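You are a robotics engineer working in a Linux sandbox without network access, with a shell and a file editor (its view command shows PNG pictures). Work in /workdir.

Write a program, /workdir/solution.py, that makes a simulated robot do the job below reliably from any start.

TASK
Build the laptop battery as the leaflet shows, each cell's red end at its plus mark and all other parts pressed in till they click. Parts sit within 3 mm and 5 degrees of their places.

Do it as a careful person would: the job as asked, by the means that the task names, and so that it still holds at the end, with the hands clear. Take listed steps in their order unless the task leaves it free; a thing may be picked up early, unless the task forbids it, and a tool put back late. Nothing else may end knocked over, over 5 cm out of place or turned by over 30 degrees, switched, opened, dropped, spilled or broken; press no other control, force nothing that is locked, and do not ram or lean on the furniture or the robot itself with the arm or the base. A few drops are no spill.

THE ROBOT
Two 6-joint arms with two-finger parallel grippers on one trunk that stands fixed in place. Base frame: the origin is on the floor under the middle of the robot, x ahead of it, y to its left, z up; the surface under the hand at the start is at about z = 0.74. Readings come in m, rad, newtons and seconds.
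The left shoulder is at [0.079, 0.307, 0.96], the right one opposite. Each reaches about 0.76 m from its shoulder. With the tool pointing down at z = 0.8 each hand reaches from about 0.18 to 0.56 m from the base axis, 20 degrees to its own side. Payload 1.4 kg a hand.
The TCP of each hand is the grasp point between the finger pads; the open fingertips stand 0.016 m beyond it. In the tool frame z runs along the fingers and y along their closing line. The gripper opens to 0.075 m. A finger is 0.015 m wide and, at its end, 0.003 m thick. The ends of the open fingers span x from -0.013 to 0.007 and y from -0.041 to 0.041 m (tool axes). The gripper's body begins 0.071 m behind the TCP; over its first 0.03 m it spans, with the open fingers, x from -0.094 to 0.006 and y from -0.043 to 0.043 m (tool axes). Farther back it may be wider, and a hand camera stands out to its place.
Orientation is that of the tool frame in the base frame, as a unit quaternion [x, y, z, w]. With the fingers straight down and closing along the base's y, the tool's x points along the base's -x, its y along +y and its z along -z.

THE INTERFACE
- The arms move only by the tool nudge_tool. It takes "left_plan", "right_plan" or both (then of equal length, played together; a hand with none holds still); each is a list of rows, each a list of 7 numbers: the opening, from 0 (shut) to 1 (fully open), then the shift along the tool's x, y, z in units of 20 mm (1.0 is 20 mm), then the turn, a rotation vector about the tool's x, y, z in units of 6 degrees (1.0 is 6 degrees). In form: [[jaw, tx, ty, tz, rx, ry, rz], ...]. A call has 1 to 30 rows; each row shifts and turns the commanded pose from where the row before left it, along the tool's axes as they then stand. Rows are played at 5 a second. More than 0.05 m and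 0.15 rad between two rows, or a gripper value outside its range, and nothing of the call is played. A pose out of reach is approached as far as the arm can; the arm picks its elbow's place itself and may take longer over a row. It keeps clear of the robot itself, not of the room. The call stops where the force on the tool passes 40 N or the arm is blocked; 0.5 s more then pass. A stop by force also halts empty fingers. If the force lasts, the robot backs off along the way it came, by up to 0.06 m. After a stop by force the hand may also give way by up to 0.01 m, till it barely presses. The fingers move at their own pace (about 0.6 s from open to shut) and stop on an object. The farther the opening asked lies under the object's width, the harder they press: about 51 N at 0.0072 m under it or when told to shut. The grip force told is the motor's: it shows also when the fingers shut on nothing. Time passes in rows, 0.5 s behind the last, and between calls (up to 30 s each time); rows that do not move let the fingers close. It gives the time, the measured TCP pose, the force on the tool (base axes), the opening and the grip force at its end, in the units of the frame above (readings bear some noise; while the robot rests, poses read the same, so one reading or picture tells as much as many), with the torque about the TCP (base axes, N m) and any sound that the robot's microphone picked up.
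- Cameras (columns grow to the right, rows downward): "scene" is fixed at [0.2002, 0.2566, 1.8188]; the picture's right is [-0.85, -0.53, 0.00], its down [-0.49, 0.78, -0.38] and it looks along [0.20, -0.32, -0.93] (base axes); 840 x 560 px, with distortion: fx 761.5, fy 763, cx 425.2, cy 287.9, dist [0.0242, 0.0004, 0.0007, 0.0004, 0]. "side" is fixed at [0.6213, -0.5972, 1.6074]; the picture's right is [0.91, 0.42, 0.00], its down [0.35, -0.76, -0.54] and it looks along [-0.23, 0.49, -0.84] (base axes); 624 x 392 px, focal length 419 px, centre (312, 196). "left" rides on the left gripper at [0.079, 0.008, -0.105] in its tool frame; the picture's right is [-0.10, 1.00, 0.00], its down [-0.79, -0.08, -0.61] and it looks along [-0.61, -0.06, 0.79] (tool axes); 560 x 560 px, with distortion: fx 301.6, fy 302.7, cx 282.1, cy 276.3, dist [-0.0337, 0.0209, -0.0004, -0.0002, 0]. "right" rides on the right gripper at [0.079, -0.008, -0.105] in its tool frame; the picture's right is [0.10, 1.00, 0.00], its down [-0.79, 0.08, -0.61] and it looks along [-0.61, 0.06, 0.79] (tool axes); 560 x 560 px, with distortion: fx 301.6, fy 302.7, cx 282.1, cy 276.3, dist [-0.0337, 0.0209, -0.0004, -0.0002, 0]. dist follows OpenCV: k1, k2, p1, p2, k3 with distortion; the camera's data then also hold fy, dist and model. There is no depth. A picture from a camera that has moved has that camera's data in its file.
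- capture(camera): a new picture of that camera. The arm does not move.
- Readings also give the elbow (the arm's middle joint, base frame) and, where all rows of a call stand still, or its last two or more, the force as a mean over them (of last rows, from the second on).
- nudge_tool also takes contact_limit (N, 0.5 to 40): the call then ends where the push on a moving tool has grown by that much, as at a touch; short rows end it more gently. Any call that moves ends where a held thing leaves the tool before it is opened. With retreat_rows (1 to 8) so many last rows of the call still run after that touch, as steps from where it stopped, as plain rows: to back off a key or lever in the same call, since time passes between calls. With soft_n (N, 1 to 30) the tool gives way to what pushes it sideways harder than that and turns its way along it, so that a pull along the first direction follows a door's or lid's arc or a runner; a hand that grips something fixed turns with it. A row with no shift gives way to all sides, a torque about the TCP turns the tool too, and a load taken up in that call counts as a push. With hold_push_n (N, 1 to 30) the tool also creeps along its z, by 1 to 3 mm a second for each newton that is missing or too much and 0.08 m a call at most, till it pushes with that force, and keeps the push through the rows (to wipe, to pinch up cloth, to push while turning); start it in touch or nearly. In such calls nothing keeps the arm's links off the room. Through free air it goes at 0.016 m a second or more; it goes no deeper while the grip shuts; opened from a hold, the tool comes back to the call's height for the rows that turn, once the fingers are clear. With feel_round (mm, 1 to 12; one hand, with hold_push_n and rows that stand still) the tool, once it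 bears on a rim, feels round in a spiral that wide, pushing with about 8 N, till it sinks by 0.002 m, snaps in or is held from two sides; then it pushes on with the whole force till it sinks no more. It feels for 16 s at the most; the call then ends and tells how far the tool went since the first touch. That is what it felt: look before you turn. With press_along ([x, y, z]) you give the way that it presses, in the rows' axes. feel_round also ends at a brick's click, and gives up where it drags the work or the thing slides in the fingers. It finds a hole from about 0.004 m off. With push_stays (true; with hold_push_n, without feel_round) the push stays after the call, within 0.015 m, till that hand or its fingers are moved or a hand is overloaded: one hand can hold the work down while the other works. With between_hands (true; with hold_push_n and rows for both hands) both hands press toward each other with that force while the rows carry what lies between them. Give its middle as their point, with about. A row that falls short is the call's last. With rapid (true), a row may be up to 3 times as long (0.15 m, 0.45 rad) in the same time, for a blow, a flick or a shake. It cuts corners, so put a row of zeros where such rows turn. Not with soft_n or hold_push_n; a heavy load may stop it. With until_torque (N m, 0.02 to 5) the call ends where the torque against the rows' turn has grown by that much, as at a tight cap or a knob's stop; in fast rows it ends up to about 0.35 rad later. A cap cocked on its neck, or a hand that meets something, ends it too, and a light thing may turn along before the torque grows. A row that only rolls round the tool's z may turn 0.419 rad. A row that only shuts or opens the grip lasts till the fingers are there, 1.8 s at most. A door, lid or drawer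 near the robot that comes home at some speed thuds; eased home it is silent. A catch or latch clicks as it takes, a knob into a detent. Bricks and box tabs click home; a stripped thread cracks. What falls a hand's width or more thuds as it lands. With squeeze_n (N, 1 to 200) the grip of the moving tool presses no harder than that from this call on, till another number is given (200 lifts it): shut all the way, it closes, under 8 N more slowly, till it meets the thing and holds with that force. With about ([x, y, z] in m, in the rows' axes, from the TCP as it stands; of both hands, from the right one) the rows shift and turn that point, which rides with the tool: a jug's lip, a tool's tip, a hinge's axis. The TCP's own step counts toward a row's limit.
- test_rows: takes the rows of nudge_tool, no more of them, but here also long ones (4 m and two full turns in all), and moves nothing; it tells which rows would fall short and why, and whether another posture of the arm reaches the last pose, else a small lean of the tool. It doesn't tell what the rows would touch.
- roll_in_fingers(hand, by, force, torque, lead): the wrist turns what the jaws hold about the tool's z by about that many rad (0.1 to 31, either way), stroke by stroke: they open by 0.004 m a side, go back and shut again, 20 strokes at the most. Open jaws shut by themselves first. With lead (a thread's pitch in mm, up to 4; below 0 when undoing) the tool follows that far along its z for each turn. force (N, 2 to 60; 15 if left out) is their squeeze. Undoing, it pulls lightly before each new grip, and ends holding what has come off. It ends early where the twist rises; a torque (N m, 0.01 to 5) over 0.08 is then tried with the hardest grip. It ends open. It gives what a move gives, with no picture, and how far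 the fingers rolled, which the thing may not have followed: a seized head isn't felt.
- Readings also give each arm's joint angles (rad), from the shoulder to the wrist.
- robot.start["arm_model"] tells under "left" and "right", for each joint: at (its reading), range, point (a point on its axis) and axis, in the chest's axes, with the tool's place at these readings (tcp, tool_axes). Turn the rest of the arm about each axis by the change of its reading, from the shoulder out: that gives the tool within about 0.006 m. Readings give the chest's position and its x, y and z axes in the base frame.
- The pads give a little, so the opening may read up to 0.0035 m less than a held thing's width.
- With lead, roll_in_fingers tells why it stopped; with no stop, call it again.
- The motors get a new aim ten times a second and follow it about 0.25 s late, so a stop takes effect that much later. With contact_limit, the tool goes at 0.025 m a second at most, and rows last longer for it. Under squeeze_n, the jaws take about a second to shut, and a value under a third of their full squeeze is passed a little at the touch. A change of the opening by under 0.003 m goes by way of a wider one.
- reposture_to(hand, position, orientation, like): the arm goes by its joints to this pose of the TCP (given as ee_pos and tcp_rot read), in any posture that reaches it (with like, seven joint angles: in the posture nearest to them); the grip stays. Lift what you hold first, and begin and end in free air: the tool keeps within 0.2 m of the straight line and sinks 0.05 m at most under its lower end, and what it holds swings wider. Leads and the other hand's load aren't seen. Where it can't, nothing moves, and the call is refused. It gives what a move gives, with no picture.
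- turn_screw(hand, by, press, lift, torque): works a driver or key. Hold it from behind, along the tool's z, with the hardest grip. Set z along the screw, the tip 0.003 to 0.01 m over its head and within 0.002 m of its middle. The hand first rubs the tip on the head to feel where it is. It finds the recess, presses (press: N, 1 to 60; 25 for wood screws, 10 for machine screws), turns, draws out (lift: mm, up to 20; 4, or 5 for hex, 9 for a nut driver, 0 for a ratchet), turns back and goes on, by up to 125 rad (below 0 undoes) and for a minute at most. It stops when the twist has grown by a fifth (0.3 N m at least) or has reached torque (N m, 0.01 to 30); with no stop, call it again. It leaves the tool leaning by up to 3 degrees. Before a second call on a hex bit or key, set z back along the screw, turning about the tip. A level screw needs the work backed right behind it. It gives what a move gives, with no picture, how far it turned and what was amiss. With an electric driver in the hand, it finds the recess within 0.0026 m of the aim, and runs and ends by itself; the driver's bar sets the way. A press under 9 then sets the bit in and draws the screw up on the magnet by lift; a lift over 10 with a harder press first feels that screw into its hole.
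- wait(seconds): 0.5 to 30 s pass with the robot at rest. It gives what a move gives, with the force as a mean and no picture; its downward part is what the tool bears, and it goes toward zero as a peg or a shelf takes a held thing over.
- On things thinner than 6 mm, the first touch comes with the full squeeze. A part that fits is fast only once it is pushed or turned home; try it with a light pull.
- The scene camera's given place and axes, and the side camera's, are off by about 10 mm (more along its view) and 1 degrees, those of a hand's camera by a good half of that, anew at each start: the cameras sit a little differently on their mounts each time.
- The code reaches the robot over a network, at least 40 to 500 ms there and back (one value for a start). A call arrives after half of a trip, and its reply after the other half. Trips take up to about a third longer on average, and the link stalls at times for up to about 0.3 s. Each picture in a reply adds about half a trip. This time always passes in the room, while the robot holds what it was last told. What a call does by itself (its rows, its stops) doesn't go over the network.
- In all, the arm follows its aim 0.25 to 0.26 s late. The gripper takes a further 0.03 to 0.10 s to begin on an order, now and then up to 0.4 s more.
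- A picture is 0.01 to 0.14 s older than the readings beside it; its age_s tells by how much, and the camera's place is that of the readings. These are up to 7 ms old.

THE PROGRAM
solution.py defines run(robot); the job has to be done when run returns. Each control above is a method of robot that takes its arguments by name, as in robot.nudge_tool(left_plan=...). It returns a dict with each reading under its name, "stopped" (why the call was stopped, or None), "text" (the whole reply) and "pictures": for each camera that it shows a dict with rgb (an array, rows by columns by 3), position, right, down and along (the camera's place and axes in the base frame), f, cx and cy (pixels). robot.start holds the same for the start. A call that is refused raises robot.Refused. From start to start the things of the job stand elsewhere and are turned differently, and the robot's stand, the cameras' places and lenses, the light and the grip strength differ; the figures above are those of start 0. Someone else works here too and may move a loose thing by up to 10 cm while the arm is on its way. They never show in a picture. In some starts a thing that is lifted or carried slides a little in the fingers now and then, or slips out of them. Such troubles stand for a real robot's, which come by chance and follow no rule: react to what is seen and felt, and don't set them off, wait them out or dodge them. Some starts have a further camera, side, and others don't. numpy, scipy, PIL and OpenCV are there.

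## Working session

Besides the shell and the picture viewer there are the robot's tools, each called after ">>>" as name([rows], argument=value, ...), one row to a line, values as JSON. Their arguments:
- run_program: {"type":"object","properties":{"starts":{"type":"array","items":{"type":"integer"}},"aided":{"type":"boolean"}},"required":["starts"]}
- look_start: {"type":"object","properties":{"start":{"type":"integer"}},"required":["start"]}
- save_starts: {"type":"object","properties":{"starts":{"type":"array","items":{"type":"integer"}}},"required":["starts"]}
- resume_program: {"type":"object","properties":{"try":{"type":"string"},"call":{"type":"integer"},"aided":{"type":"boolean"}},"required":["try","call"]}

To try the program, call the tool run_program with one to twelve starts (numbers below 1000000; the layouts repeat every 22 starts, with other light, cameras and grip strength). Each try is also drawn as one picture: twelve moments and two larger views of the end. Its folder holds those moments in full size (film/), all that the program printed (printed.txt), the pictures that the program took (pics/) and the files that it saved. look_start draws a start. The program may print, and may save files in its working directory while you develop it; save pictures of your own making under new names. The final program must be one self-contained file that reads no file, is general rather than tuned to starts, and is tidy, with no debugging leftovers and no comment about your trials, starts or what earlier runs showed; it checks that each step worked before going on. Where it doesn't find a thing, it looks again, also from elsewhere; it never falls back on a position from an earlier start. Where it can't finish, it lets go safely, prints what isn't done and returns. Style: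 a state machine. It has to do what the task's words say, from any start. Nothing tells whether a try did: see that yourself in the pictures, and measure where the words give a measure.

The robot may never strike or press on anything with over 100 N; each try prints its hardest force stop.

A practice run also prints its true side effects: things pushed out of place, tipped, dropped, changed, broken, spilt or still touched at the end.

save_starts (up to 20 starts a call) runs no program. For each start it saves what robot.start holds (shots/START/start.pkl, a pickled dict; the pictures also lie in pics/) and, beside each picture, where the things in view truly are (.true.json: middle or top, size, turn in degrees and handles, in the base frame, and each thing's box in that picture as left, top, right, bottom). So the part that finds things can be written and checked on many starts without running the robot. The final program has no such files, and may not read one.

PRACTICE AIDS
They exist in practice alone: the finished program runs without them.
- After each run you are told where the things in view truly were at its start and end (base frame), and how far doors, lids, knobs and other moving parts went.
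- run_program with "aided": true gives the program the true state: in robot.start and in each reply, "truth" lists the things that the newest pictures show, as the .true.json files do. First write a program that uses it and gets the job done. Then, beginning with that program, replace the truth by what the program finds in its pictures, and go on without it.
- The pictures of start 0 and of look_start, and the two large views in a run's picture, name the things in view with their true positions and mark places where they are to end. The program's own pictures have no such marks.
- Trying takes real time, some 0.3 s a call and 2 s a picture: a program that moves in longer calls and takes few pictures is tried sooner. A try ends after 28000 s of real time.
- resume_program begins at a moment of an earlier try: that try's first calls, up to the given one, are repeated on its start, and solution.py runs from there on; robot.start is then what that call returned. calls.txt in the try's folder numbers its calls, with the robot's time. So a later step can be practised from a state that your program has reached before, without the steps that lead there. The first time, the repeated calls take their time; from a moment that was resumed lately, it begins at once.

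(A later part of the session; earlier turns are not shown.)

```bash
cd /workdir; cat src/k_plan.py; cat wrap.py; cat dev.py; cat build.py; cat opts.txt
```

```text
# ---------------------------------------------------------------- planning (costs are in points; 30 is a detour)

DETOUR = 30.0


def finger_points(opening):
    """Points on the fingers (tool frame), for one opening or a stack of them."""
    z, share, side, outer = choices(np.array([16, 12, 6, -1, -10, -22, -38, -50, -62]) * MM, np.linspace(0, 1, 4), (-1, 1), (0, 1))
    thick, back = finger_section(z)
    y = side * (np.asarray(opening)[..., None] / 2 + outer * thick)
    return np.stack(np.broadcast_arrays(back + share * (FINGER_FRONT - back), y, z), -1)


def bulk_points():
    """Points on the gripper's body and its camera (tool frame)."""
    slabs = [choices(np.linspace(-0.094, 0.006, 6), np.linspace(-half, half, count), [z])
             for half, count, z in ((0.045, 5, -0.071), (0.08, 8, -0.1), (0.05, 4, -0.16))]
    slabs += [choices([x], (-0.03, 0.0, 0.03), [z]) for x, z in ((0.062, -0.118), (0.079, -0.105), (0.094, -0.094), (0.108, -0.115))]
    return np.vstack([np.stack(slab, -1) for slab in slabs])


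BULK = bulk_points()


def placed(poses, points):
    return points @ poses[..., :3, :3].swapaxes(-1, -2) + poses[..., None, :3, 3]


def backed(T, distance):
    """Tool poses, drawn back along the fingers."""
    return shifted(T, -distance * T[..., :3, 2])


def reach_cost(arm, poses, others):
    room = np.minimum(arm.room(poses), arm.room(others))
    return np.where(room > 0.03, 60 * np.maximum(0.2 - room, 0), np.inf)


def table_cost(poses):
    """The cost of the gripper's body coming near the table."""
    lowest = placed(poses, BULK)[..., 2].min(-1) - TABLE_Z
    return np.maximum(0.012 - lowest, 0) * 500 + np.maximum(0.002 - lowest, 0) * 6000


class Surroundings:
    """What the hand may run into: the table's maps, the jig and posed shapes."""

    def __init__(self, table, bodies):
        self.table, self.bodies = table, bodies

    def crowding(self, P, margin):
        """The cost of sets of points (the last axis but one) coming within the margin of the bodies."""
        cost, low, high = np.zeros(P.shape[:-2]), P.reshape(-1, 3).min(0), P.reshape(-1, 3).max(0)
        near = P[..., 2] < TABLE_Z + 0.04 + margin
        for shape, T in self.bodies:
            corners = apply(T, shape.corners)
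            if (corners.max(0) > low - margin).all() and (corners.min(0) < high + margin).all():
                beyond = abs(apply(inv(T), P[near]) - (shape.least + shape.most) / 2) - shape.size / 2
                if shape.round:
                    beyond[:, 1:] = np.hypot(*(beyond[:, 1:] + shape.size[1:] / 2).T)[:, None] - shape.size[1] / 2
                away = np.full(near.shape, np.inf)
                away[near] = beyond.max(1)
                away = away.min(-1)
                cost += 8 * np.clip(1 - away / margin, 0, 1) + 12 * np.clip(-away / MM, 0, 5)
        return cost

    def cost(self, poses, points, margin):
        """The cost of the hand, with these further points, standing at each of the poses."""
        P = placed(poses, points)
        P = np.concatenate([P, placed(poses, BULK)], -2)
        height, cost = P[..., 2] - TABLE_Z, table_cost(poses) + 500 * np.maximum(0.13 - P[..., 0].min(-1), 0)
        for heights, weight in ((self.table.heights, 1000), (self.table.near_heights, 300)):
            top = self.table.at(heights, P)
            cost += weight * np.clip(np.where(top > 0, top + 0.005 - height, 0).max(-1), 0, 0.04)
        return cost + self.crowding(P, margin)


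class Part:
    """A loose part, and the tool poses at which a grip on it has failed."""

    def __init__(self, kind, T):
        self.kind, self.pose, self.failures = kind, T, []


class Grips:
    """The ways to grip a part: the tool's pose in the part's frame before (pick) and after (hold) the fingers shut."""

    def __init__(self, kind, P):
        rows, upright, height = [], P[2, 2] > 0.9, abs(P[2, :3]) @ kind.size
        level = np.argsort(abs(P[2, :3]))[:2]
        for axis, run in zip(level, kind.size[level[::-1]]):
            if kind.size[axis] < 0.07:
                skews = np.array([0, -5, 5, -10, 10, -18, 18, -25, 25][:9 if run > kind.size[axis] else 3])
                alongs = np.array([0, -0.5, 0.5, -1, 1][:1 if run < 0.035 else 5]) * (run / 2 - 0.012)
                rows.append(np.stack(choices([axis], [run], (0, 180), np.arange(-54, 55, 6), alongs, skews, (0, -5, 5), (12, 6)), 1))
        axis, run, flip, pitch, along, skew, lean, slack = np.vstack(rows).T
        axis = axis.astype(int)
        self.width = kind.size[axis]
        self.opening = np.minimum(self.width / np.cos(skew * DEGREE) + 0.025 * abs(np.tan(skew * DEGREE)) + slack * MM, FULL_OPENING)
        heading = np.degrees(np.arctan2(P[1, axis], P[0, axis])) - 90 + flip
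        lift = kind.lift if upright else min(kind.lift, height / 2 - 1.5 * MM)

        def tool(skew, lean):
            R = pointing(heading + skew, pitch, lean)
            lowest = placed(pose(R), finger_points(self.opening)[:, :16])[..., 2].min(1)
            place = P[:3, 3] - R @ [1 * MM, 0, 13 * MM] + along[:, None] * pointing(heading)[..., 0]
            place[:, 2] = P[2, 3] - height / 2 + lift - lowest
            return inv(P) @ pose(R, place)

        self.pick, self.hold = tool(skew, lean), tool(0 * skew, 0 * lean)
        self.fit_to_seat = upright & (axis == 1) & (abs(pitch) <= 30) & (abs(skew) <= 10)
        self.cost = (0.25 * abs(pitch) + 0.02 * np.maximum(abs(pitch) - 30, 0) ** 2 + abs(skew) * (0.3 + 6 * run) + 0.8 * abs(lean)
                     + 40 * abs(along) / run + 1.2 * np.maximum(12 - (self.opening - self.width) / MM, 0) + 5 * (axis != 1))
        standing = shifted(self.hold, UP * (TABLE_Z + kind.size[2] / 2))
        tips = placed(standing, finger_points(self.width)[:, :16])[..., 2].min(1) - TABLE_Z
        self.cost += np.where(axis == 2, np.inf, 0 if upright else table_cost(standing) + 5000 * np.maximum(MM - tips, 0))


def seating_costs(arm, seat, tray, holds, around=None):
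    """For each hold and each way into the seat, what it costs; with around, the neighbours count too."""
    kind = seat.kind
    poses = shifted(tray @ seat.ways @ holds[:, None], UP * kind.drop)
    cost = seat.costs + reach_cost(arm, poses, shifted(poses, UP * (kind.rim + 0.02)))
    cost += 0.3 * np.degrees(np.arccos(np.clip(-holds[:, None, 2, 2], -1, 1)))
    return cost + (around.cost(poses, finger_points(kind.size[1] + kind.slack), 1.5 * MM) if around else 0)


class Pick:
    """The cheapest way for an arm to take a part to a seat, at once (direct) or by way of a free spot."""

    def __init__(self, arm, part, seat, tray, around, bound):
        self.arm, self.part, self.cost = arm, part, bound
        grips = Grips(part.kind, part.pose)
        poses = part.pose @ grips.pick
        own = grips.cost + reach_cost(arm, poses, backed(poses, 0.05))
        for T in part.failures:
            own += 15 * np.exp(-((poses[:, :3, :3] - T[:3, :3]) ** 2).sum((1, 2)) / 0.3)
        seating = np.full(len(own), np.inf)
        k = grips.fit_to_seat & (own < bound)
        seating[k] = seating_costs(arm, seat, tray, grips.hold[k]).min(1)
        least = own + np.minimum(seating, DETOUR)
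        for k in np.array_split(np.argsort(least), len(least) // 120):
            if least[k[0]] >= self.cost:
                break
            seating[k] += np.where(seating[k] < DETOUR, seating_costs(arm, seat, tray, grips.hold[k], around).min(1), np.inf)
            seating[k] -= np.where(np.isfinite(seating[k]), least[k] - own[k], 0)
            cost = own[k] + around.cost(poses[k], finger_points(grips.opening[k]), 4 * MM) + np.minimum(seating[k], DETOUR)
            if cost.min() < self.cost:
                best, self.cost = k[cost.argmin()], cost.min()
                self.grip, self.opening, self.width = grips.pick[best], grips.opening[best], grips.width[best]
                self.direct = seating[best] < DETOUR


def free_spot(arm, hold, width, seat, arms, tray, around):
    """Where to stand a held part so that one of the arms can take it to its seat from there."""
    kind, table = seat.kind, around.table
    x, y, yaw = choices(np.arange(-0.18, 0.2, 0.02), np.arange(-0.24, 0.25, 0.04), np.arange(0, 360, 30))
    spots = tray @ pose(Rotation.from_euler("z", yaw[:, None], degrees=True).as_matrix(), np.c_[x, y, 0 * x])
    spots[:, 2, 3] = TABLE_Z + kind.size[2] / 2
    body = np.stack(choices(np.linspace(-0.5, 0.5, 3 + int(kind.size[0] / 0.012)), (-0.5, 0.0, 0.5), [0.0]), -1) * kind.size
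    bare = table.mat & ~table.grown(table.racks | table.jig, 0.02)
    cost = reach_cost(arm, spots @ hold, shifted(spots @ hold, UP * 0.03)) + 20 * np.hypot(x, y)
    k = np.isfinite(cost) & table.at(bare, placed(spots, body)).all(1)
    spots, cost = spots[k], cost[k] + around.crowding(placed(spots[k], body), 0.03) * 3 if k.any() else cost[k]
    grips, onward = Grips(kind, pose(None, UP * TABLE_Z)), np.full(len(spots), 2 * DETOUR)
    for other in arms:
        k = np.nonzero(grips.fit_to_seat & (abs(grips.pick - grips.hold).max((1, 2)) < 1e-6))[0]
        after = grips.cost[k] + seating_costs(other, seat, tray, grips.hold[k], around).min(1) + 4 * (other is not arm)
        for grip, price in zip(grips.pick[k][np.argsort(after)[:24]], np.sort(after)):
            onward = np.minimum(onward, price + reach_cost(other, spots @ grip, backed(spots @ grip, 0.05)))
    k = np.argsort(cost + onward)[:300]
    cost = cost[k] + onward[k] + around.cost(spots[k] @ hold, finger_points(width + 0.012), 6 * MM) if len(k) else []
    return spots[k[np.argmin(cost)]] if len(k) else None
exec(open('/workdir/dev.py').read())
import os,traceback
STOP=eval(open('/workdir/opts.txt').read())
class P(pickle.Pickler):
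    def persistent_id(s,o):
        if isinstance(o,Rec): return 'robot'
        if isinstance(o,Kind): return ('k',ALLK.index(o))
        if isinstance(o,Seat): return ('s',LEAFLET.index(o))
class U(pickle.Unpickler):
    def persistent_load(s,i): return s.robot if i=='robot' else ALLK[i[1]] if i[0]=='k' else LEAFLET[i[1]]
def loadjob(path,robot=None):
    import gzip
    u=U(gzip.open(path,'rb')); u.robot=robot; return u.load()
def run(robot):
    import gzip
    robot=Rec(robot); log=open('log.txt','w'); t0=time.time(); S=type('S',(),{})(); S.view=None; S.heard=0; os.makedirs('o',exist_ok=True); os.makedirs('j',exist_ok=True)
    state='survey'
    if STOP.get('resume'):
        run_,n=STOP['resume']; f=glob.glob('/workdir/runs/%s*/j/%04d_*.pkl'%(run_,n))[-1]; job=loadjob(f,robot); state=f.split('/')[-1][5:-4]; robot.n=n
    else: job=Job(robot)
    def fmt(w):
        if isinstance(w,np.ndarray): return '['+' '.join('%.*f'%(1 if abs(w).max()>1.2 else 3,x) for x in w.ravel())+']'
        return '%.3g'%w if isinstance(w,(float,np.floating)) else str(w)
    def say(*words,view=None,shown=None,goal=None,job=None,pick=0,views=None,J=job):
        words=list(words); A=J.arm
        if view is not None:
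            S.view=view
            if J.table is None: return
            words.append('pic%d'%robot.n)
            if STOP.get('truth') and J.seats:
                k=J.seats[0].kind; c=A.pose[:2,3]
                words+=[(t['centre'],t['yaw'],t['tilt']) for t in robot.last.get('truth',[]) if k.name.split()[-1] in t['name'] and np.linalg.norm(np.array(t['centre'][:2])-c)<0.05]
        if shown is not None:
            im=overlay(S.view,shown+J.bodies(J.pick and J.pick.part),2); cv2.imwrite('o/%04d.jpg'%robot.n,im[100:900,160:960,::-1],[1,85])
        if goal is not None and J.hold is not None: words+=[mmdeg(inv(goal)@J.held_pose()),'F',A.force]
        if job is not None:
            words+=['call',robot.n,'t%.0f'%robot.last['clock'],'real%.0f cpu%.0f'%(time.time()-t0,time.process_time()),len(J.fitted),J.seats[0].kind.name if J.seats else '']
            if words[1] in ('choose','carry','set_down','search','check','press'):
                with gzip.open('j/%04d_%s.pkl'%(robot.n,words[1]),'wb',1) as f: P(f).dump(J)
            if len(J.fitted)>=STOP.get('n',99) or time.time()-t0>STOP.get('time',1e9): raise GiveUp('dev stop')
        if pick:
            T=pick.part.pose@pick.grip; z=T[:3,2]; words+=[pick.arm.hand,pick.cost,'direct' if pick.direct else 'STAGED',pick.part.pose[:3,3],'yaw %.0f'%np.degrees(yaw_of(pick.part.pose)),'tilt %.0f'%np.degrees(np.arccos(-z[2])),'toolyaw %.0f'%(np.degrees(np.arctan2(T[1,1],T[0,1]))-90),'open %.1f w %.1f'%(pick.opening*1e3,pick.width*1e3),'along %.0f'%(apply(pick.grip,[.001,0,.013])[0]*1e3)]
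        if views is not None:
            vs=[]
            for v in views:
                import copy; v=copy.copy(v); v.tone=v.tone.astype(np.float16); vs.append(v)
            if STOP.get('views'): pickle.dump(dict(views=vs,jig=J.jig.pose),open('survey.pkl','wb'))
        if robot.sounds: words+=['HEARD']+robot.sounds; robot.sounds=[]
        print(*map(fmt,words),file=log,flush=True)
    prog.say=say
    try: job.run(getattr(job,state))
    except Exception: traceback.print_exc(file=log); print(traceback.format_exc()[-300:])
    print('fitted',len(job.fitted),'calls',robot.n,'real %.0f'%(time.time()-t0))
import sys; sys.path.insert(0,'/workdir'); exec(open('/workdir/build.py').read())
import prog; from prog import *
import pickle
np.set_printoptions(precision=4,suppress=True,linewidth=160)
DOWN=np.diag([-1.,1,-1])
def tool(p,yaw=0,pitch=0,lean=0):
    return pose(pointing(yaw,pitch,lean),p)
NOM={'left':pose(rot([-0.4973,-0.548,1.6005]),[0.079,0.008,-0.1053]),'right':pose(rot([-0.5338,-0.4834,1.4137]),[0.079,-0.008,-0.1053])}
def overlay(v,bodies,scale=3,col=(255,255,0),gamma=0.6):
    im=cv2.resize((255*np.clip((v.tone**2-4)/255.,0,1)**gamma).astype(np.uint8),None,fx=scale,fy=scale,interpolation=cv2.INTER_CUBIC)
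    for sh,T in bodies:
        X=apply(T,sh.edges(apply(inv(T),v.T[:3,3]))[0]); C=apply(inv(v.T),X); uv=v.pixels(C); k=np.nonzero(v.clear(uv)&(C[:,2]>0.02))[0]
        if len(k)==0: continue
        k=k[cast(v,bodies,C[k]/C[k,2:])[0]>C[k,2]-0.4*MM]
        for u in uv[k]: im[int((u[1]+.5)*scale),int((u[0]+.5)*scale)]=col
    return im
def sheet(ims,cols,name='v/a.png'):
    ims=list(ims)
    while len(ims)%cols: ims.append(ims[0]*0)
    cv2.imwrite('/workdir/'+name,np.vstack([np.hstack(ims[i:i+cols]) for i in range(0,len(ims),cols)])[...,::-1])
def shapefit(par,build,views,Ts,reaches,spread=None,fixed=(),others=None):
    from scipy.spatial import cKDTree
    keys=[k for k in par if k not in fixed]; x=np.array([par[k] for k in keys],float)
    for it,rng in enumerate(reaches):
        mk=lambda x:build({**par,**dict(zip(keys,x))})
        sh=Shape(mk(x)); b0=np.array([s[1:] for s in mk(x)],float).reshape(-1,3,2); dX=[]
        for j in range(len(x)):
            b=(np.sort(np.array([s[1:] for s in mk(x+np.eye(len(x))[j]*0.01)],float).reshape(-1,3,2),2)-np.sort(b0,2))/0.01*MM
            dX.append(b[sh.solid,:,0]+sh.share*(b[...,1]-b[...,0])[sh.solid])
        dX=np.array(dX); tree=cKDTree(sh.points); Js=[];Ss=[];Ms=[];shs=[]
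        for n,v in enumerate(views):
            ot=others[n] if others else []
            if spread is not None and it>0:
                M,s_,_=fit_motion(v,[(sh,Ts[n])],ot,Ts[n],spread,[2,2]); Ts[n]=M@Ts[n]; shs.append(s_)
            f=edge_matches(v,[(sh,Ts[n])],ot,rng,it>1,most=3000)
            if f is None: continue
            X,nr,shift,merit=f; k=tree.query(apply(inv(Ts[n]),X))[1]; uv=v.project(X)
            G=np.stack([((v.project(X+e*1e-5)-uv)*nr).sum(1)/1e-5 for e in Ts[n][:3,:3].T],1)
            Js.append(np.einsum('pkc,kc->kp',dX[:,k],G)); Ss.append(shift); Ms.append(merit)
        J=np.vstack(Js); S=np.vstack(Ss); Mt=np.vstack(Ms); d=np.zeros(len(x))
        for width in np.geomspace(rng/1.5,0.6,10):
            w=Mt*np.exp(-0.5*((S-(J@d)[:,None])/width)**2); w/=w.sum(1,keepdims=True)+0.15
            H=(J*w.sum(1)[:,None]).T@J+np.eye(len(x))*2; d=np.linalg.solve(H,J.T@(w*S).sum(1))
        x+=d; it==len(reaches)-1 and print(len(J),round(w.sum(1).mean(),3),np.round(shs,2))
    out={**par,**{k:round(float(a),2) for k,a in zip(keys,x)}}; print(out); return out
class Rec:
    "records all replies for offline replay"
    def __init__(s,robot): s._r=robot; s.start=robot.start; s.Refused=robot.Refused; s.f=open('rec.pkl','wb'); s.n=0; s.sounds=[]; s.last=robot.start; s._put('start',{},robot.start)
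    def _put(s,name,kw,r):
        r=dict(r)
        if r.get('pictures'): r['pictures']={k:{**p,'rgb':cv2.imencode('.jpg',np.ascontiguousarray(p['rgb']),[1,95])[1]} for k,p in r['pictures'].items()}
        pickle.dump((name,kw,r),s.f); s.f.flush()
    def __getattr__(s,name):
        def call(**kw):
            r=getattr(s._r,name)(**kw); s.n+=1; s._put(name,kw,r); s.last=r; s.sounds+=[r['heard']] if r.get('heard') else []; return r
        return call
def records(run):
    import glob
    f=open(glob.glob('/workdir/runs/%s*/rec.pkl'%run)[0],'rb')
    while True:
        try: name,kw,r=pickle.load(f)
        except (EOFError,pickle.UnpicklingError): return
        if r.get('pictures'): r['pictures']={k:{**p,'rgb':cv2.imdecode(p['rgb'],1)} for k,p in r['pictures'].items()}
        yield name,kw,r
def mmdeg(T): return (untwist(T)*[1000,1000,1000,57.3,57.3,57.3]).round(2)
def survey(s):
    import glob
    d=pickle.load(open(sorted(glob.glob('/workdir/runs/*_start%d/survey.pkl'%s))[-1],'rb'))
    for v in d['views']:
        if v.tone is None: v.tone=np.sqrt(v.rgb.astype(np.float32)+4); del v.rgb
        v.plain=None; v.tone=v.tone.astype(np.float32); v.median=cv2.medianBlur(cv2.resize(np.uint8(np.minimum(v.tone*14,255)),None,fx=.25,fy=.25,interpolation=cv2.INTER_AREA),19)/np.float32(14)
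    return d
def u8(v): return np.clip(v.tone**2-4,0,255).astype(np.uint8)
import json,glob
def things(s):
    out={}
    for f in glob.glob('/workdir/shots/%d/pics/*.true.json'%(s%22)):
        t=json.load(open(f)); t=t if isinstance(t,list) else [v for v in t.values() if isinstance(v,list)][0]
        for x in t: out[(x['name'],tuple(x['centre']))]=x
    return list(out.values())
ALLK=[PLATE,BOARD,CONNECTOR,GAUGE,SENSOR,CELL,LID,TAB,PAD]
def kind_of(t): return [k for k in ALLK if k.name.split()[-1] in t['name']][0]
def tpose(t): return pose(rot_z(np.radians(t['yaw']+(90 if t['size'][1]>t['size'][0] else 0))),t['centre'])
def crop(v,k,T,size=110,text=''):
    uv=v.project(apply(T,k.shape.corners)); c=uv.mean(0); r=max((uv.max(0)-uv.min(0)).max()*0.5+10,25); sc=size/2/r
    im=cv2.warpAffine(u8(v),np.array([[sc,0,size/2-sc*c[0]],[0,sc,size/2-sc*c[1]]]),(size,size),flags=cv2.INTER_CUBIC)
    for u in ((uv-c)*sc+size/2).astype(int): cv2.circle(im,tuple(map(int,u)),1,(255,0,255),-1)
    for th,col in ((3,(0,0,0)),(1,(255,255,0))): cv2.putText(im,text,(2,11),0,0.36,col,th)
    return im
import glob as _g, os as _o
_t=''.join(open(f).read() for f in sorted(_g.glob('/workdir/src/*.py')))
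if not _o.path.exists('/workdir/prog.py') or open('/workdir/prog.py').read()!=_t:
    open('/workdir/prog.%d.tmp'%_o.getpid(),'w').write(_t); _o.replace('/workdir/prog.%d.tmp'%_o.getpid(),'/workdir/prog.py')
dict(n=4,truth=1,views=1)
```

```bash
cd /workdir; cat src/m_job.py
```

```text
# ---------------------------------------------------------------- the job

class GiveUp(Exception):
    """The job cannot be finished."""


HERE = np.eye(4)
SIDES = {"left": 1, "right": -1}
DRILL = (((-0.04, 0.06, 0.15), 0, 0), ((-0.01, 0.08, 0.08), -90, 0), ((0.0, 0.0, 0.06), -40, 10),
         ((0.0, 0.05, 0.06), 0, 20), ((0.0, 0.10, 0.07), 45, 0), ((0.0, 0.03, 0.06), -90, 20))
SWEEP = ([(x, 0.1) for x in (-0.15, 0.0, 0.13, 0.25)] + [(x, 0.3) for x in (0.25, 0.13, 0.0, -0.15)]
         + [(x, 0.46) for x in (-0.13, 0.0, 0.13)])
FINE = np.r_[0.5 * MM, 0.5 * MM, 1.2 * MM, 0.7 * DEGREE, 0.7 * DEGREE, 0.3 * DEGREE]
COARSE = FINE * [2.5, 2.5, 1, 2, 2, 4]
SURE = 0.25


class Workplace:
    """The arms, what is known of the things before them, and the skills that the states are made of."""

    def __init__(self, robot):
        self.robot, self.estimate = robot, Estimate()
        self.arms = [Arm(robot, hand, self.estimate) for hand in ("left", "right")]
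        self.estimate.share([arm.calibration.span for arm in self.arms], doubt(40, 40, 8, 0.3, 0.3, 5))
        self.jig, self.tray, self.mark = (Mark(self.estimate) for _ in range(3))
        self.table, self.loose, self.fitted = None, [], []
        self.pick, self.hold = None, None

    # ------------------------------------------------------------ what stands where

    def built(self, frame=HERE):
        return [(TRAY, frame)] + [(seat.kind.shape, frame @ seat.pose) for seat in self.fitted]

    def bodies(self, but=None):
        loose = [(part.kind.shape, part.pose) for part in self.loose if part is not but]
        return self.built(self.tray.pose) + [(JIG, self.jig.pose)] + loose

    def around(self, but=None):
        return Surroundings(self.table, self.bodies(but))

    def held_pose(self):
        return self.arm.pose @ inv(self.hold)

    def holding(self):
        width = self.pick.width
        return max(0.4 * width, width - 4.5 * MM) < self.arm.opening < width + 2 * MM

    # ------------------------------------------------------------ moving about

    def use(self, arm):
        """Work with this arm from now on, the other one parked."""
        if arm is not self.arm:
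            self.park()
            self.arm = arm

    def park(self):
        side = SIDES[self.arm.hand]
        self.travel(pose(pointing(side * 35), (0.24, side * 0.43, TABLE_Z + 0.23)))

    def travel(self, goal):
        """Go to a pose by the lowest way that clears all things."""
        arm, start = self.arm, self.arm.pose
        points = finger_points(max(arm.opening, arm.jaw * FULL_OPENING))
        if self.hold is not None:
            points = np.vstack([points, apply(inv(self.hold), self.pick.part.kind.shape.corners)])
        ways = []
        for height in (0.03, 0.055, 0.08, 0.11, 0.15) if self.table else (0.15,):
            ends = [arm.within_reach(shifted(T, UP * max(TABLE_Z + height - apply(T, points)[:, 2].min(), 0))) for T in (start, goal)]
            first, last = arm.kin.solve(arm.calibration.as_read(np.array(ends)))
            way = np.array([arm.calibration.true_pose(first + s * (last - first), 0 * first) for s in np.linspace(0, 1, 25)])
            cost = 100 * height + 1000 * max(-arm.room(np.array(ends)).min(), 0)
            if self.table:
                lowest = placed(way, points)[..., 2].min() - TABLE_Z
                cost += self.around().cost(way, points, 0.015).max() + 2000 * max(0.025 - lowest, 0)
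            ways.append((cost, ends))
        up, over = min(ways, key=lambda way: way[0])[1]
        if gap(start, up)[0] > 4 * MM:
            arm.line(up, 0.02)
        if gap(over, goal)[0] > 4 * MM:
            arm.swing(over)
            arm.line(goal, 0.02)
        else:
            arm.swing(goal)

    def rise(self, height):
        self.arm.line(self.arm.within_reach(shifted(self.arm.pose, UP * height)))

    def vantage(self, arm, point, height, turn=0.0, ahead=1.0):
        """A pose from which the camera sees a point of the table from that height, as steeply as it can."""
        roll, pitch = choices(np.arange(-90, 91, 15.0), np.arange(-20, 41, 5.0))
        R = pointing(np.angle(complex(*(point - arm.kin.base)[:2]), deg=True) + roll, pitch)
        sight = R @ arm.mount[:3, :3] @ [0.0, -0.35, 1.0]
        poses = pose(R, point + sight * height / sight[:, 2:] - R @ arm.mount[:3, 3])
        cost = abs(pitch + 10) + 0.2 * abs(roll - turn) + 1e3 * (arm.room(poses) < 0.1) + 1e3 * (poses[:, 0, 3] > ahead)
        if self.table:
            cost += 5 * self.around().cost(poses, finger_points(FULL_OPENING), 0.02)
        return poses[cost.argmin()] if cost.min() < 1e3 else None

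    # ------------------------------------------------------------ looking

    def look(self, others=()):
        """A picture by the working hand, which also brings the tray's place and the calibration up to date."""
        view, others = self.arm.look(), list(others)
        if self.hold is not None:
            others.append((self.pick.part.kind.shape, self.held_pose()))
        a = self.estimate.observe(self.arm, view, self.tray, self.built(), [(JIG, self.jig.pose)] + others, 0, 0.45)
        b = self.estimate.observe(self.arm, view, self.jig, [(JIG, HERE)], self.built(self.tray.pose) + others, 0, 0.45)
        say("  look", a, b, untwist(inv(self.jig.pose) @ self.tray.pose)[[0, 1, 5]] * [1e3, 1e3, 57.3], view=view)
        return view

    def lock_on(self, guess, first):
        """Find the tray with the working hand's camera, from several places if need be."""
        arm = self.arm
        views = [View(self.robot.start["pictures"][arm.hand])]
        for turn, x, y, height in ((0, 0, 0, 0.3), (-25, 0, 0.05, 0.36), (25, 0.1, 0, 0.4), (0, -0.1, 0.1, 0.4), (0, 0, -0.1, 0.4)):
            T = self.vantage(arm, guess + (x, SIDES[arm.hand] * y, 0), height, turn)
            if T is None:
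                continue
            self.travel(T)
            view = arm.look()
            views.append(view)
            arm.mount, share = fit_mount(views, arm.told_mount, arm.opening)
            view.T, view.hidden = arm.pose @ arm.mount, gripper_mask(view, arm.mount, arm.opening)
            if share < 0.5 or len(views) < 3:
                continue
            T, share = find_tray(view, 3.0)
            say("  tray", arm.hand, share, T[:3, 3], yaw_of(T))
            if share > 0.55:
                if first:
                    self.jig.put(pose(rot_z(yaw_of(T)), (*T[:2, 3], TABLE_Z + TRAY_FLOOR)), 0, 0)
                    self.tray.put(self.jig.pose, 0.5 * MM, 0.2 * DEGREE)
                self.estimate.take(arm, self.jig, inv(arm.pose) @ T, np.linalg.inv(doubt(2, 2, 2, 0.7, 0.7, 0.7)))
                return
        raise GiveUp("the tray is not in sight")

    def calibrate(self):
        """Look at the tray from many postures, so as to learn the arm's faults and the camera's colours."""
        arm, side, balances = self.arm, SIDES[self.arm.hand], []
        for (x, y, z), yaw, pitch in DRILL:
            T = arm.within_reach(pose(pointing(side * yaw, pitch), np.r_[self.jig.pose[:2, 3], TABLE_Z] + (x, side * y, z)))
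            if arm.room(T) > 0.04:
                arm.swing(T)
                balances.append(colour_balance(self.look(), self.jig.pose))
        arm.balance = np.nanmedian(balances, 0)

    def spot_parts(self, kind, views, count):
        """Add up to so many parts of a kind that the views show and that are not yet known."""
        known = [part.pose[:2, 3] for part in self.loose]

        def allowed(P):
            free = ~self.table.at(self.table.jig if kind.directed else self.table.bulky, P)
            return free & np.all([np.linalg.norm(P - place, axis=-1) > 0.012 for place in known], 0)

        found = find_parts(kind, views, count, allowed)
        say("  found", kind.name, [(round(sure, 2), T[:2, 3].round(3).tolist(), round(yaw_of(T) / DEGREE)) for sure, T in found[:count + 1]])
        parts = [Part(kind, self.table.resting(kind, T)) for sure, T in found[:count] if sure > SURE]
        self.loose += parts
        return parts

    def locate(self, reach=0.0):
        """Measure where the part to be picked lies, seeking it within the reach; false if it is not there."""
        arm, part = self.arm, self.pick.part
        kind, view = part.kind, self.look([(part.kind.shape, part.pose)])
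        others, T = self.bodies(part), self.mark.pose
        fits = [fit_part(view, kind, T, others)]
        if reach and fits[0][0] < 0.5:
            fits.append(fit_part(view, kind, match_part(view, kind, T, reach, np.arange(-24, 25, 8)), others))
        sure, seen = max(fits, key=lambda fit: fit[0])
        say("  locate", sure, untwist(inv(T) @ seen) * ([1e3] * 3 + [57.3] * 3), shown=[(kind.shape, seen)])
        if sure < SURE:
            return False
        if gap(seen, T)[0] > 4 * MM or gap(seen, T)[1] > 5 * DEGREE:
            turn = rotvec(seen[:3, :3] @ T[:3, :3].T)[2]
            self.mark.put(pose(rot_z(turn) @ T[:3, :3], (*seen[:2, 3], T[2, 3])), 6 * MM, 5 * DEGREE)
        in_tool = inv(arm.pose) @ self.mark.pose
        ray = unit(in_tool[:3, 3] - arm.mount[:3, 3])
        noise = carry(in_tool) @ doubt(0.1, 0.1, 0.1, 1.5, 1.5, 0.5) @ carry(in_tool).T
        noise[:3, :3] += np.outer(ray, ray) * (3 * MM) ** 2
        self.estimate.observe(arm, view, self.mark, [(kind.shape, HERE)], others, noise, 0.4)
        part.pose = self.mark.pose
        return True

    def watch_hold(self):
        """Look at the held part and note how it sits in the fingers; gives how far it has slid."""
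        view, shape, P = self.look(), self.pick.part.kind.shape, self.held_pose()
        view.T = self.arm.pose @ self.arm.mount
        grip = self.arm.pose @ pose(None, (0, 0, 0.012))
        M, share, _ = fit_motion(view, [(shape, P)], [], grip, doubt(2, 0.3, 1, 0.1, 0.5, 0.3), [8, 4, 2])
        say("  hold", share, untwist(inv(P) @ M @ P) * ([1e3] * 3 + [57.3] * 3), self.arm.opening, shown=[(shape, M @ P)])
        if share < 0.4:
            return np.inf
        self.hold = inv(M @ P) @ self.arm.pose
        return gap(P, M @ P)[0]

    def inspect(self, seat):
        """How sure a new picture makes it that the seat's part is there, and its pose relative to the seat."""
        view = self.look([(seat.kind.shape, self.tray.pose @ seat.pose)])
        T = self.tray.pose @ seat.pose
        sure, seen = fit_part(view, seat.kind, T, self.bodies())
        say("  inspect", sure, untwist(inv(T) @ seen) * ([1e3] * 3 + [57.3] * 3), shown=[(seat.kind.shape, seen)])
        return sure, inv(T) @ seen

    # ------------------------------------------------------------ touching

    def land(self, goal):
        """Lower the held part into its seat; true if it does not catch on the rim."""
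        arm, kind = self.arm, self.pick.part.kind
        T = goal @ self.hold
        arm.line(shifted(T, UP * (kind.rim + 3 * MM)), 0.004)
        arm.settle(shifted(T, UP * (kind.rim + 2.5 * MM)), FINE, inv(self.hold)[:3, 3], 3)
        say("  settled", goal=goal)
        arm.line(shifted(T, UP * (kind.rim - 5.5 * MM)), 0.003, push=(0, 0, 0))
        self.tray.loosen(1.5 * MM, 0.6 * DEGREE)
        say("  landed", goal=goal)
        return self.held_pose()[2, 3] - goal[2, 3] < kind.rim - min(3 * MM, 0.55 * kind.rim)

    def rub(self, goal):
        """Slide the held part about on the rim under a light weight; true when it sinks in."""
        arm, landed, force = self.arm, self.held_pose()[2, 3], 0.6
        start = (inv(goal) @ self.held_pose())[:2, 3]
        across, along = (-np.sign(start[k] + 1e-9) * goal[:3, k] * [1, 1, 0] for k in (1, 0))
        ways = [along, -along] if self.pick.part.kind is CELL else [across, along, -across, -along]
        for way in ways:
            for _ in range(6):
                offset = (self.held_pose() - goal)[:3, 3] @ way
                if offset > 2.5 * MM:
                    break
                aim = shifted(goal, way * (offset + MM) + UP * (landed - MM - goal[2, 3])) @ self.hold
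                arm.play(arm.joints([blend(arm.pose, aim, s) for s in (0.5, 1)]), [way * force * s - 2.5 * UP for s in (0.7, 1)])
                say("  rub", way * force, goal=goal)
                if self.held_pose()[2, 3] < landed - 1.8 * MM:
                    return True
                force += 0.4
            force = max(0.6, force - 0.8)
        return False

    def let_go(self, slack, height):
        """Open the fingers and draw them off; gives where the part was held last."""
        P = self.held_pose()
        self.hold = None
        self.arm.set_opening(self.pick.width + slack)
        say("  opened")
        self.rise(height)
        return P

    def tap(self, seat, along, forces):
        """Press on the seat's part with the shut fingertips; gives how far over its place its top was felt."""
        arm, R = self.arm, self.pressing
        tip = np.array([1.5 * MM - 5.4 * MM * np.clip(R[2, 0] / 0.2, -1, 1), 0, TIP])
        T = pose(R, apply(self.tray.pose @ seat.pose, (along, 0, seat.kind.size[2] / 2)) - R @ tip)
        arm.line(shifted(T, UP * (seat.kind.rim + 4 * MM)))
        arm.set_opening(0)
        arm.settle(shifted(T, UP * (seat.kind.rim + 3 * MM)), COARSE * [0.7, 0.7, 2, 1, 1, 1], tip, 2)
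        arm.line(T, 0.003, push=-UP)
        heights = []
        for force in forces + (4, 0):
            arm.play(arm.joints([T]) * 2, [-UP * force] * 2)
            heights.append(apply(arm.pose, tip)[2] - apply(T, tip)[2])
            say("  tap", force, (apply(arm.pose, tip) - apply(T, tip)) * 1e3)
        self.tray.loosen(0.7 * MM, 0.3 * DEGREE)
        self.rise(0.02)
        return min(heights)

    def clicked(self):
        clicks = [sound for sound in self.arm.sounds if "snap" in sound or "pop" in sound]
        return bool(clicks) and "snap" in clicks[-1]


class Job(Workplace):
    """The state machine. Each state is a method that returns the next state, or None at the end."""

    def __init__(self, robot):
        super().__init__(robot)
        self.seats, self.tries, self.jolts, self.lost_at = list(LEAFLET), 0, 0, None

    def run(self, state):
        while state:
            say("STATE", state.__name__, job=self)
            try:
                state = state()
            except Jolt as jolt:
                say("  JOLT", jolt)
                state = self.recover

    def survey(self):
        """Find the tray, calibrate each arm on it and look over the table."""
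        T, share = find_tray(View(self.robot.start["pictures"]["scene"]), 0.7)
        guess, views = np.r_[T[:2, 3] if share > 0.55 else (0.42, 0.0), TABLE_Z], []
        for first, arm in zip((True, False), self.arms[::-1]):
            self.use(arm)
            self.lock_on(guess, first)
            self.calibrate()
            guess = np.r_[self.jig.pose[:2, 3], TABLE_Z]
            for x, y in SWEEP:
                T = self.vantage(arm, guess + (x, SIDES[arm.hand] * y, 0), 0.28 if y < 0.4 else 0.32, ahead=guess[0] + 0.14)
                if T is not None:
                    self.travel(T)
                    views.append(self.look())
        say("  views", views=views)
        self.table = Table(views, self.jig.pose)
        kinds = [seat.kind for seat in self.seats]
        for kind in dict.fromkeys(kinds):
            self.spot_parts(kind, views, kinds.count(kind))
        self.table.carve(views, [(part.kind.shape, part.pose) for part in self.loose])
        return self.choose

    def choose(self):
        """Pick the part, the arm and the grip for the next seat."""
        if not self.seats:
            return self.finish
        seat, self.tries, self.pick = self.seats[0], self.tries + 1, None
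        if self.tries > 14:
            raise GiveUp(f"the {seat.kind.name} would not go in")
        bound = 300.0
        for part in self.loose:
            for arm in sorted(self.arms, key=lambda arm: arm is not self.arm) if part.kind is seat.kind else ():
                change = 3 * (arm is not self.arm)
                pick = Pick(arm, part, seat, self.tray.pose, self.around(part), bound - change)
                if pick.cost < bound - change:
                    self.pick, bound = pick, pick.cost + change
        say("  pick", pick=self.pick)
        return self.approach if self.pick else self.search

    def search(self):
        """Look for a part of the kind that is needed: first where one was lost, then all over the table."""
        kind, middle = self.seats[0].kind, np.r_[self.jig.pose[:2, 3], TABLE_Z]
        near = middle if self.lost_at is None else np.r_[self.lost_at[:2], TABLE_Z]
        points = [middle + (x, side * y, 0) for x, y in SWEEP for side in (1, -1) if y < 0.4]
        points = [near, near] + sorted(points, key=lambda point: np.linalg.norm(point - near))
        views = []
        for number, point in enumerate(points):
            arms = sorted(self.arms, key=lambda arm: np.linalg.norm((point - arm.kin.base)[:2]) + 0.1 * (arm is not self.arm))
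            T = self.vantage(arms[0], point, 0.27, 40 * (-1) ** (number + self.tries))
            if T is not None:
                self.use(arms[0])
                self.arm.jaw = 1.0
                self.travel(T)
                views = views[-3:] + [self.look()]
                if number and self.spot_parts(kind, views, 1):
                    break
        self.lost_at = None
        return self.choose

    def lose(self, place):
        """Strike the part that was to be picked off the list, and seek it round that place."""
        self.loose, self.hold, self.lost_at = [part for part in self.loose if part is not self.pick.part], None, place
        return self.search

    def approach(self):
        """Bring the open hand over the part and make sure that it is still there."""
        pick, before = self.pick, self.pick.part.pose
        self.use(pick.arm)
        self.arm.jaw = pick.opening / FULL_OPENING
        self.mark.put(before, 5 * MM, 5 * DEGREE)
        self.travel(backed(before @ pick.grip, 0.05))
        if not self.locate(0.015):
            return self.lose(before[:3, 3])
        moved, turned = gap(before, pick.part.pose)
        return self.choose if moved > 0.01 or turned > 12 * DEGREE else self.grip

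    def grip(self):
        """Lower the fingers round the part, shut them and lift it."""
        arm, pick, part = self.arm, self.pick, self.pick.part
        down = -(part.pose @ pick.grip)[2, 2]
        for distance in ((part.kind.size[2] - part.kind.lift + 7 * MM) / down, 0.0):
            arm.line(backed(part.pose @ pick.grip, distance), 0.008 if distance else 0.004)
            if not self.locate():
                arm.line(backed(arm.pose, 0.04))
                return self.lose(part.pose[:3, 3])
            arm.settle(backed(part.pose @ pick.grip, distance), COARSE, tries=2)
        part.failures.append(arm.pose)
        arm.set_opening(0)
        seen = inv(arm.pose) @ part.pose
        say("  gripped", arm.opening, untwist(inv(part.pose @ pick.grip) @ arm.pose) * ([1e3] * 3 + [57.3] * 3))
        if not self.holding():
            arm.set_opening(pick.opening)
            arm.line(backed(arm.pose, 0.04))
            return self.choose
        across = seen[:3, abs(seen[1, :3]).argmax()]
        seen = pose(rot(np.cross(across * np.sign(across[1]), (0, 1, 0)))) @ shifted(seen, (0, 0, -0.012))
        self.hold = inv(shifted(seen, (0, -seen[1, 3], 0.012)))
        self.loose.remove(part)
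        self.rise(0.03)
        slid = self.watch_hold()
        return self.carry if pick.direct and slid < 3 * MM else self.set_down

    def carry(self):
        """Take the part to its seat and let it in."""
        seat, arm = self.seats[0], self.arm
        costs = seating_costs(arm, seat, self.tray.pose, self.hold[None], self.around())[0]
        if costs.min() > 3 * DETOUR:
            return self.set_down
        kind, way = seat.kind, seat.ways[costs.argmin()]
        self.travel(shifted(self.tray.pose @ way @ self.hold, UP * (kind.rim + 0.02)))
        slid = self.watch_hold()
        for _ in range(4):
            arm.line(shifted(self.tray.pose @ way @ self.hold, UP * (kind.rim + 7 * MM)), 0.006)
            if slid + self.watch_hold() > 3 * MM:
                return self.set_down
            goal, arm.sounds = self.tray.pose @ way, []
            if self.land(goal) or self.rub(goal):
                break
        goal = shifted(goal, (self.held_pose() - goal)[:3, 3] * [0.5, 0.5, 0])
        arm.line(shifted(goal @ self.hold, UP * kind.drop), 0.003, push=(0, 0, 0))
        say("  down", goal=goal)
        self.pressing = arm.pose[:3, :3]
        self.pick.part.pose = self.let_go(kind.slack, kind.size[2] - kind.lift + 0.014)
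        return self.check

    def set_down(self):
        """Stand the part on a free spot of the mat, to be gripped anew."""
        arm, part = self.arm, self.pick.part
        spot = free_spot(arm, self.hold, self.pick.width, self.seats[0], self.arms, self.tray.pose, self.around())
        if spot is None:
            raise GiveUp(f"there is no room to put the {part.kind.name} down")
        self.travel(shifted(spot @ self.hold, UP * 0.03))
        self.watch_hold()
        arm.line(shifted(spot @ self.hold, UP * 0.006))
        arm.line(shifted(spot @ self.hold, -UP * 0.004), 0.003, push=(0, 0, 0))
        say("  stood", goal=spot)
        left = self.let_go(0.01, 0.03)
        part.pose, part.failures = pose(spot[:3, :3], (*left[:2, 3], spot[2, 3])), []
        self.loose.append(part)
        return self.choose

    def check(self):
        """See that the part stands in its seat."""
        seat = self.seats[0]
        sure, offset = self.inspect(seat)
        if self.clicked() or sure > SURE and np.linalg.norm(offset[:2, 3]) < 5 * MM:
            return self.tick_off if seat.kind is CELL else self.press
        self.loose.append(self.pick.part)
        return self.choose

    def press(self):
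        """Press the part in till it clicks."""
        seat = self.seats[0]
        end = max(seat.kind.size[0] / 2 - 0.012, 0)
        for along, forces in ((0, (5, 10, 14)), (-end, (8, 16)), (end, (8, 16)), (0, (12, 24))):
            height = self.tap(seat, along, forces)
            if self.clicked():
                return self.tick_off
            self.inspect(seat)
            if height > 3 * MM:
                self.loose.append(self.pick.part)
                return self.choose
        print(f"No click was heard from the {seat.kind.name}, though it lies at its depth.")
        return self.tick_off

    def tick_off(self):
        self.fitted.append(self.seats.pop(0))
        self.tries = 0
        return self.choose

    def recover(self):
        """Go on after a move that was stopped."""
        self.jolts += 1
        if self.jolts > 30 or self.table is None:
            raise GiveUp("the arm keeps being stopped")
        if self.hold is not None and not self.holding():
            place = self.arm.pose[:3, 3]
            return self.lose(place)
        self.rise(0.03)
        return self.choose if self.hold is None else self.set_down

    def finish(self):
        self.park()
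        return None


def say(*words, **more):
    pass


def run(robot):
    job = Job(robot)
    job.run(job.survey)
```

View /workdir/start0/pics/000_scene.png

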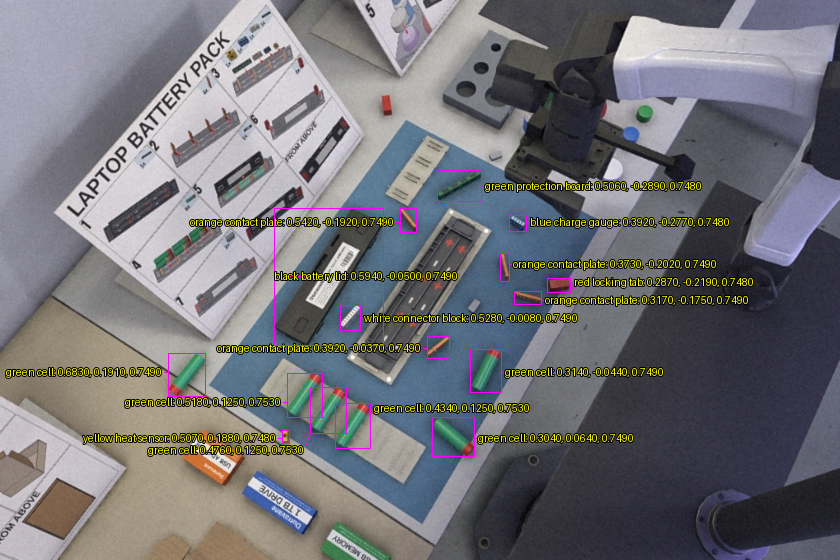

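```bash
cd /workdir; cat t8.py; ls runs | tail -20; df -h . | tail -1; du -sh runs
```

```text
exec(open('dev.py').read())
offs,_=pickle.load(open('cols.pkl','rb'))
N={PLATE:4,CELL:6,TAB:2,PAD:2}
for s in map(int,sys.argv[1:]):
    d=survey(s); th=things(s); print('start',s); t0=time.time(); tb=Table(d['views'],d['jig']); print(time.time()-t0); bodies=[]
    for k in ALLK:
        t0=time.time(); f=find_parts(k,d['views'],N.get(k,1),lambda P:~tb.at(tb.jig if k.directed else tb.bulky,P)); tr=[(offs[s]@tpose(t))[:2,3] for t in th if kind_of(t) is k] if s in offs else []
        print('  %-8s %.1fs'%(k.name[-8:],time.time()-t0),' '.join('%s%.2f'%('*' if any(np.linalg.norm(T[:2,3]-p)<0.012 for p in tr) else '',sc) for sc,T in f[:N.get(k,1)+2]),end='')
        bodies+=[(k.shape,T) for sc,T in f[:N.get(k,1)]]
    print(); tb.carve(d['views'],bodies)
    hm=cv2.applyColorMap(np.uint8(tb.heights/0.2*255),cv2.COLORMAP_TURBO)[...,::-1].copy(); hm[tb.mat&(tb.heights==0)]=(60,80,120); hm[tb.racks]=(200,200,180); hm[tb.bulky&(tb.heights==0)]=(90,90,90)
    hm=cv2.resize(hm,None,fx=2.4,fy=2.4,interpolation=0)
    for sh,T in bodies: cv2.polylines(hm,[cv2.convexHull(np.int32((apply(T,sh.corners)[:,:2]-tb.grid[0,0])[:,::-1]/tb.CELL*2.4))],True,(255,255,255))
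    cv2.imwrite('v/s%d.png'%s,hm[::-1,::-1,::-1])
008_start0
009_start0
010_start0
011_start0
012_start0
013_start0
014_start0
015_start0
016_start0
017_start0
018_start0
019_start0
020_start2
020_start7
021_start1
021_start11
021_start13
021_start16
021_start5
021_start9
/dev/vda        252G  2.9G   79G   4% /
1.2G	runs
```

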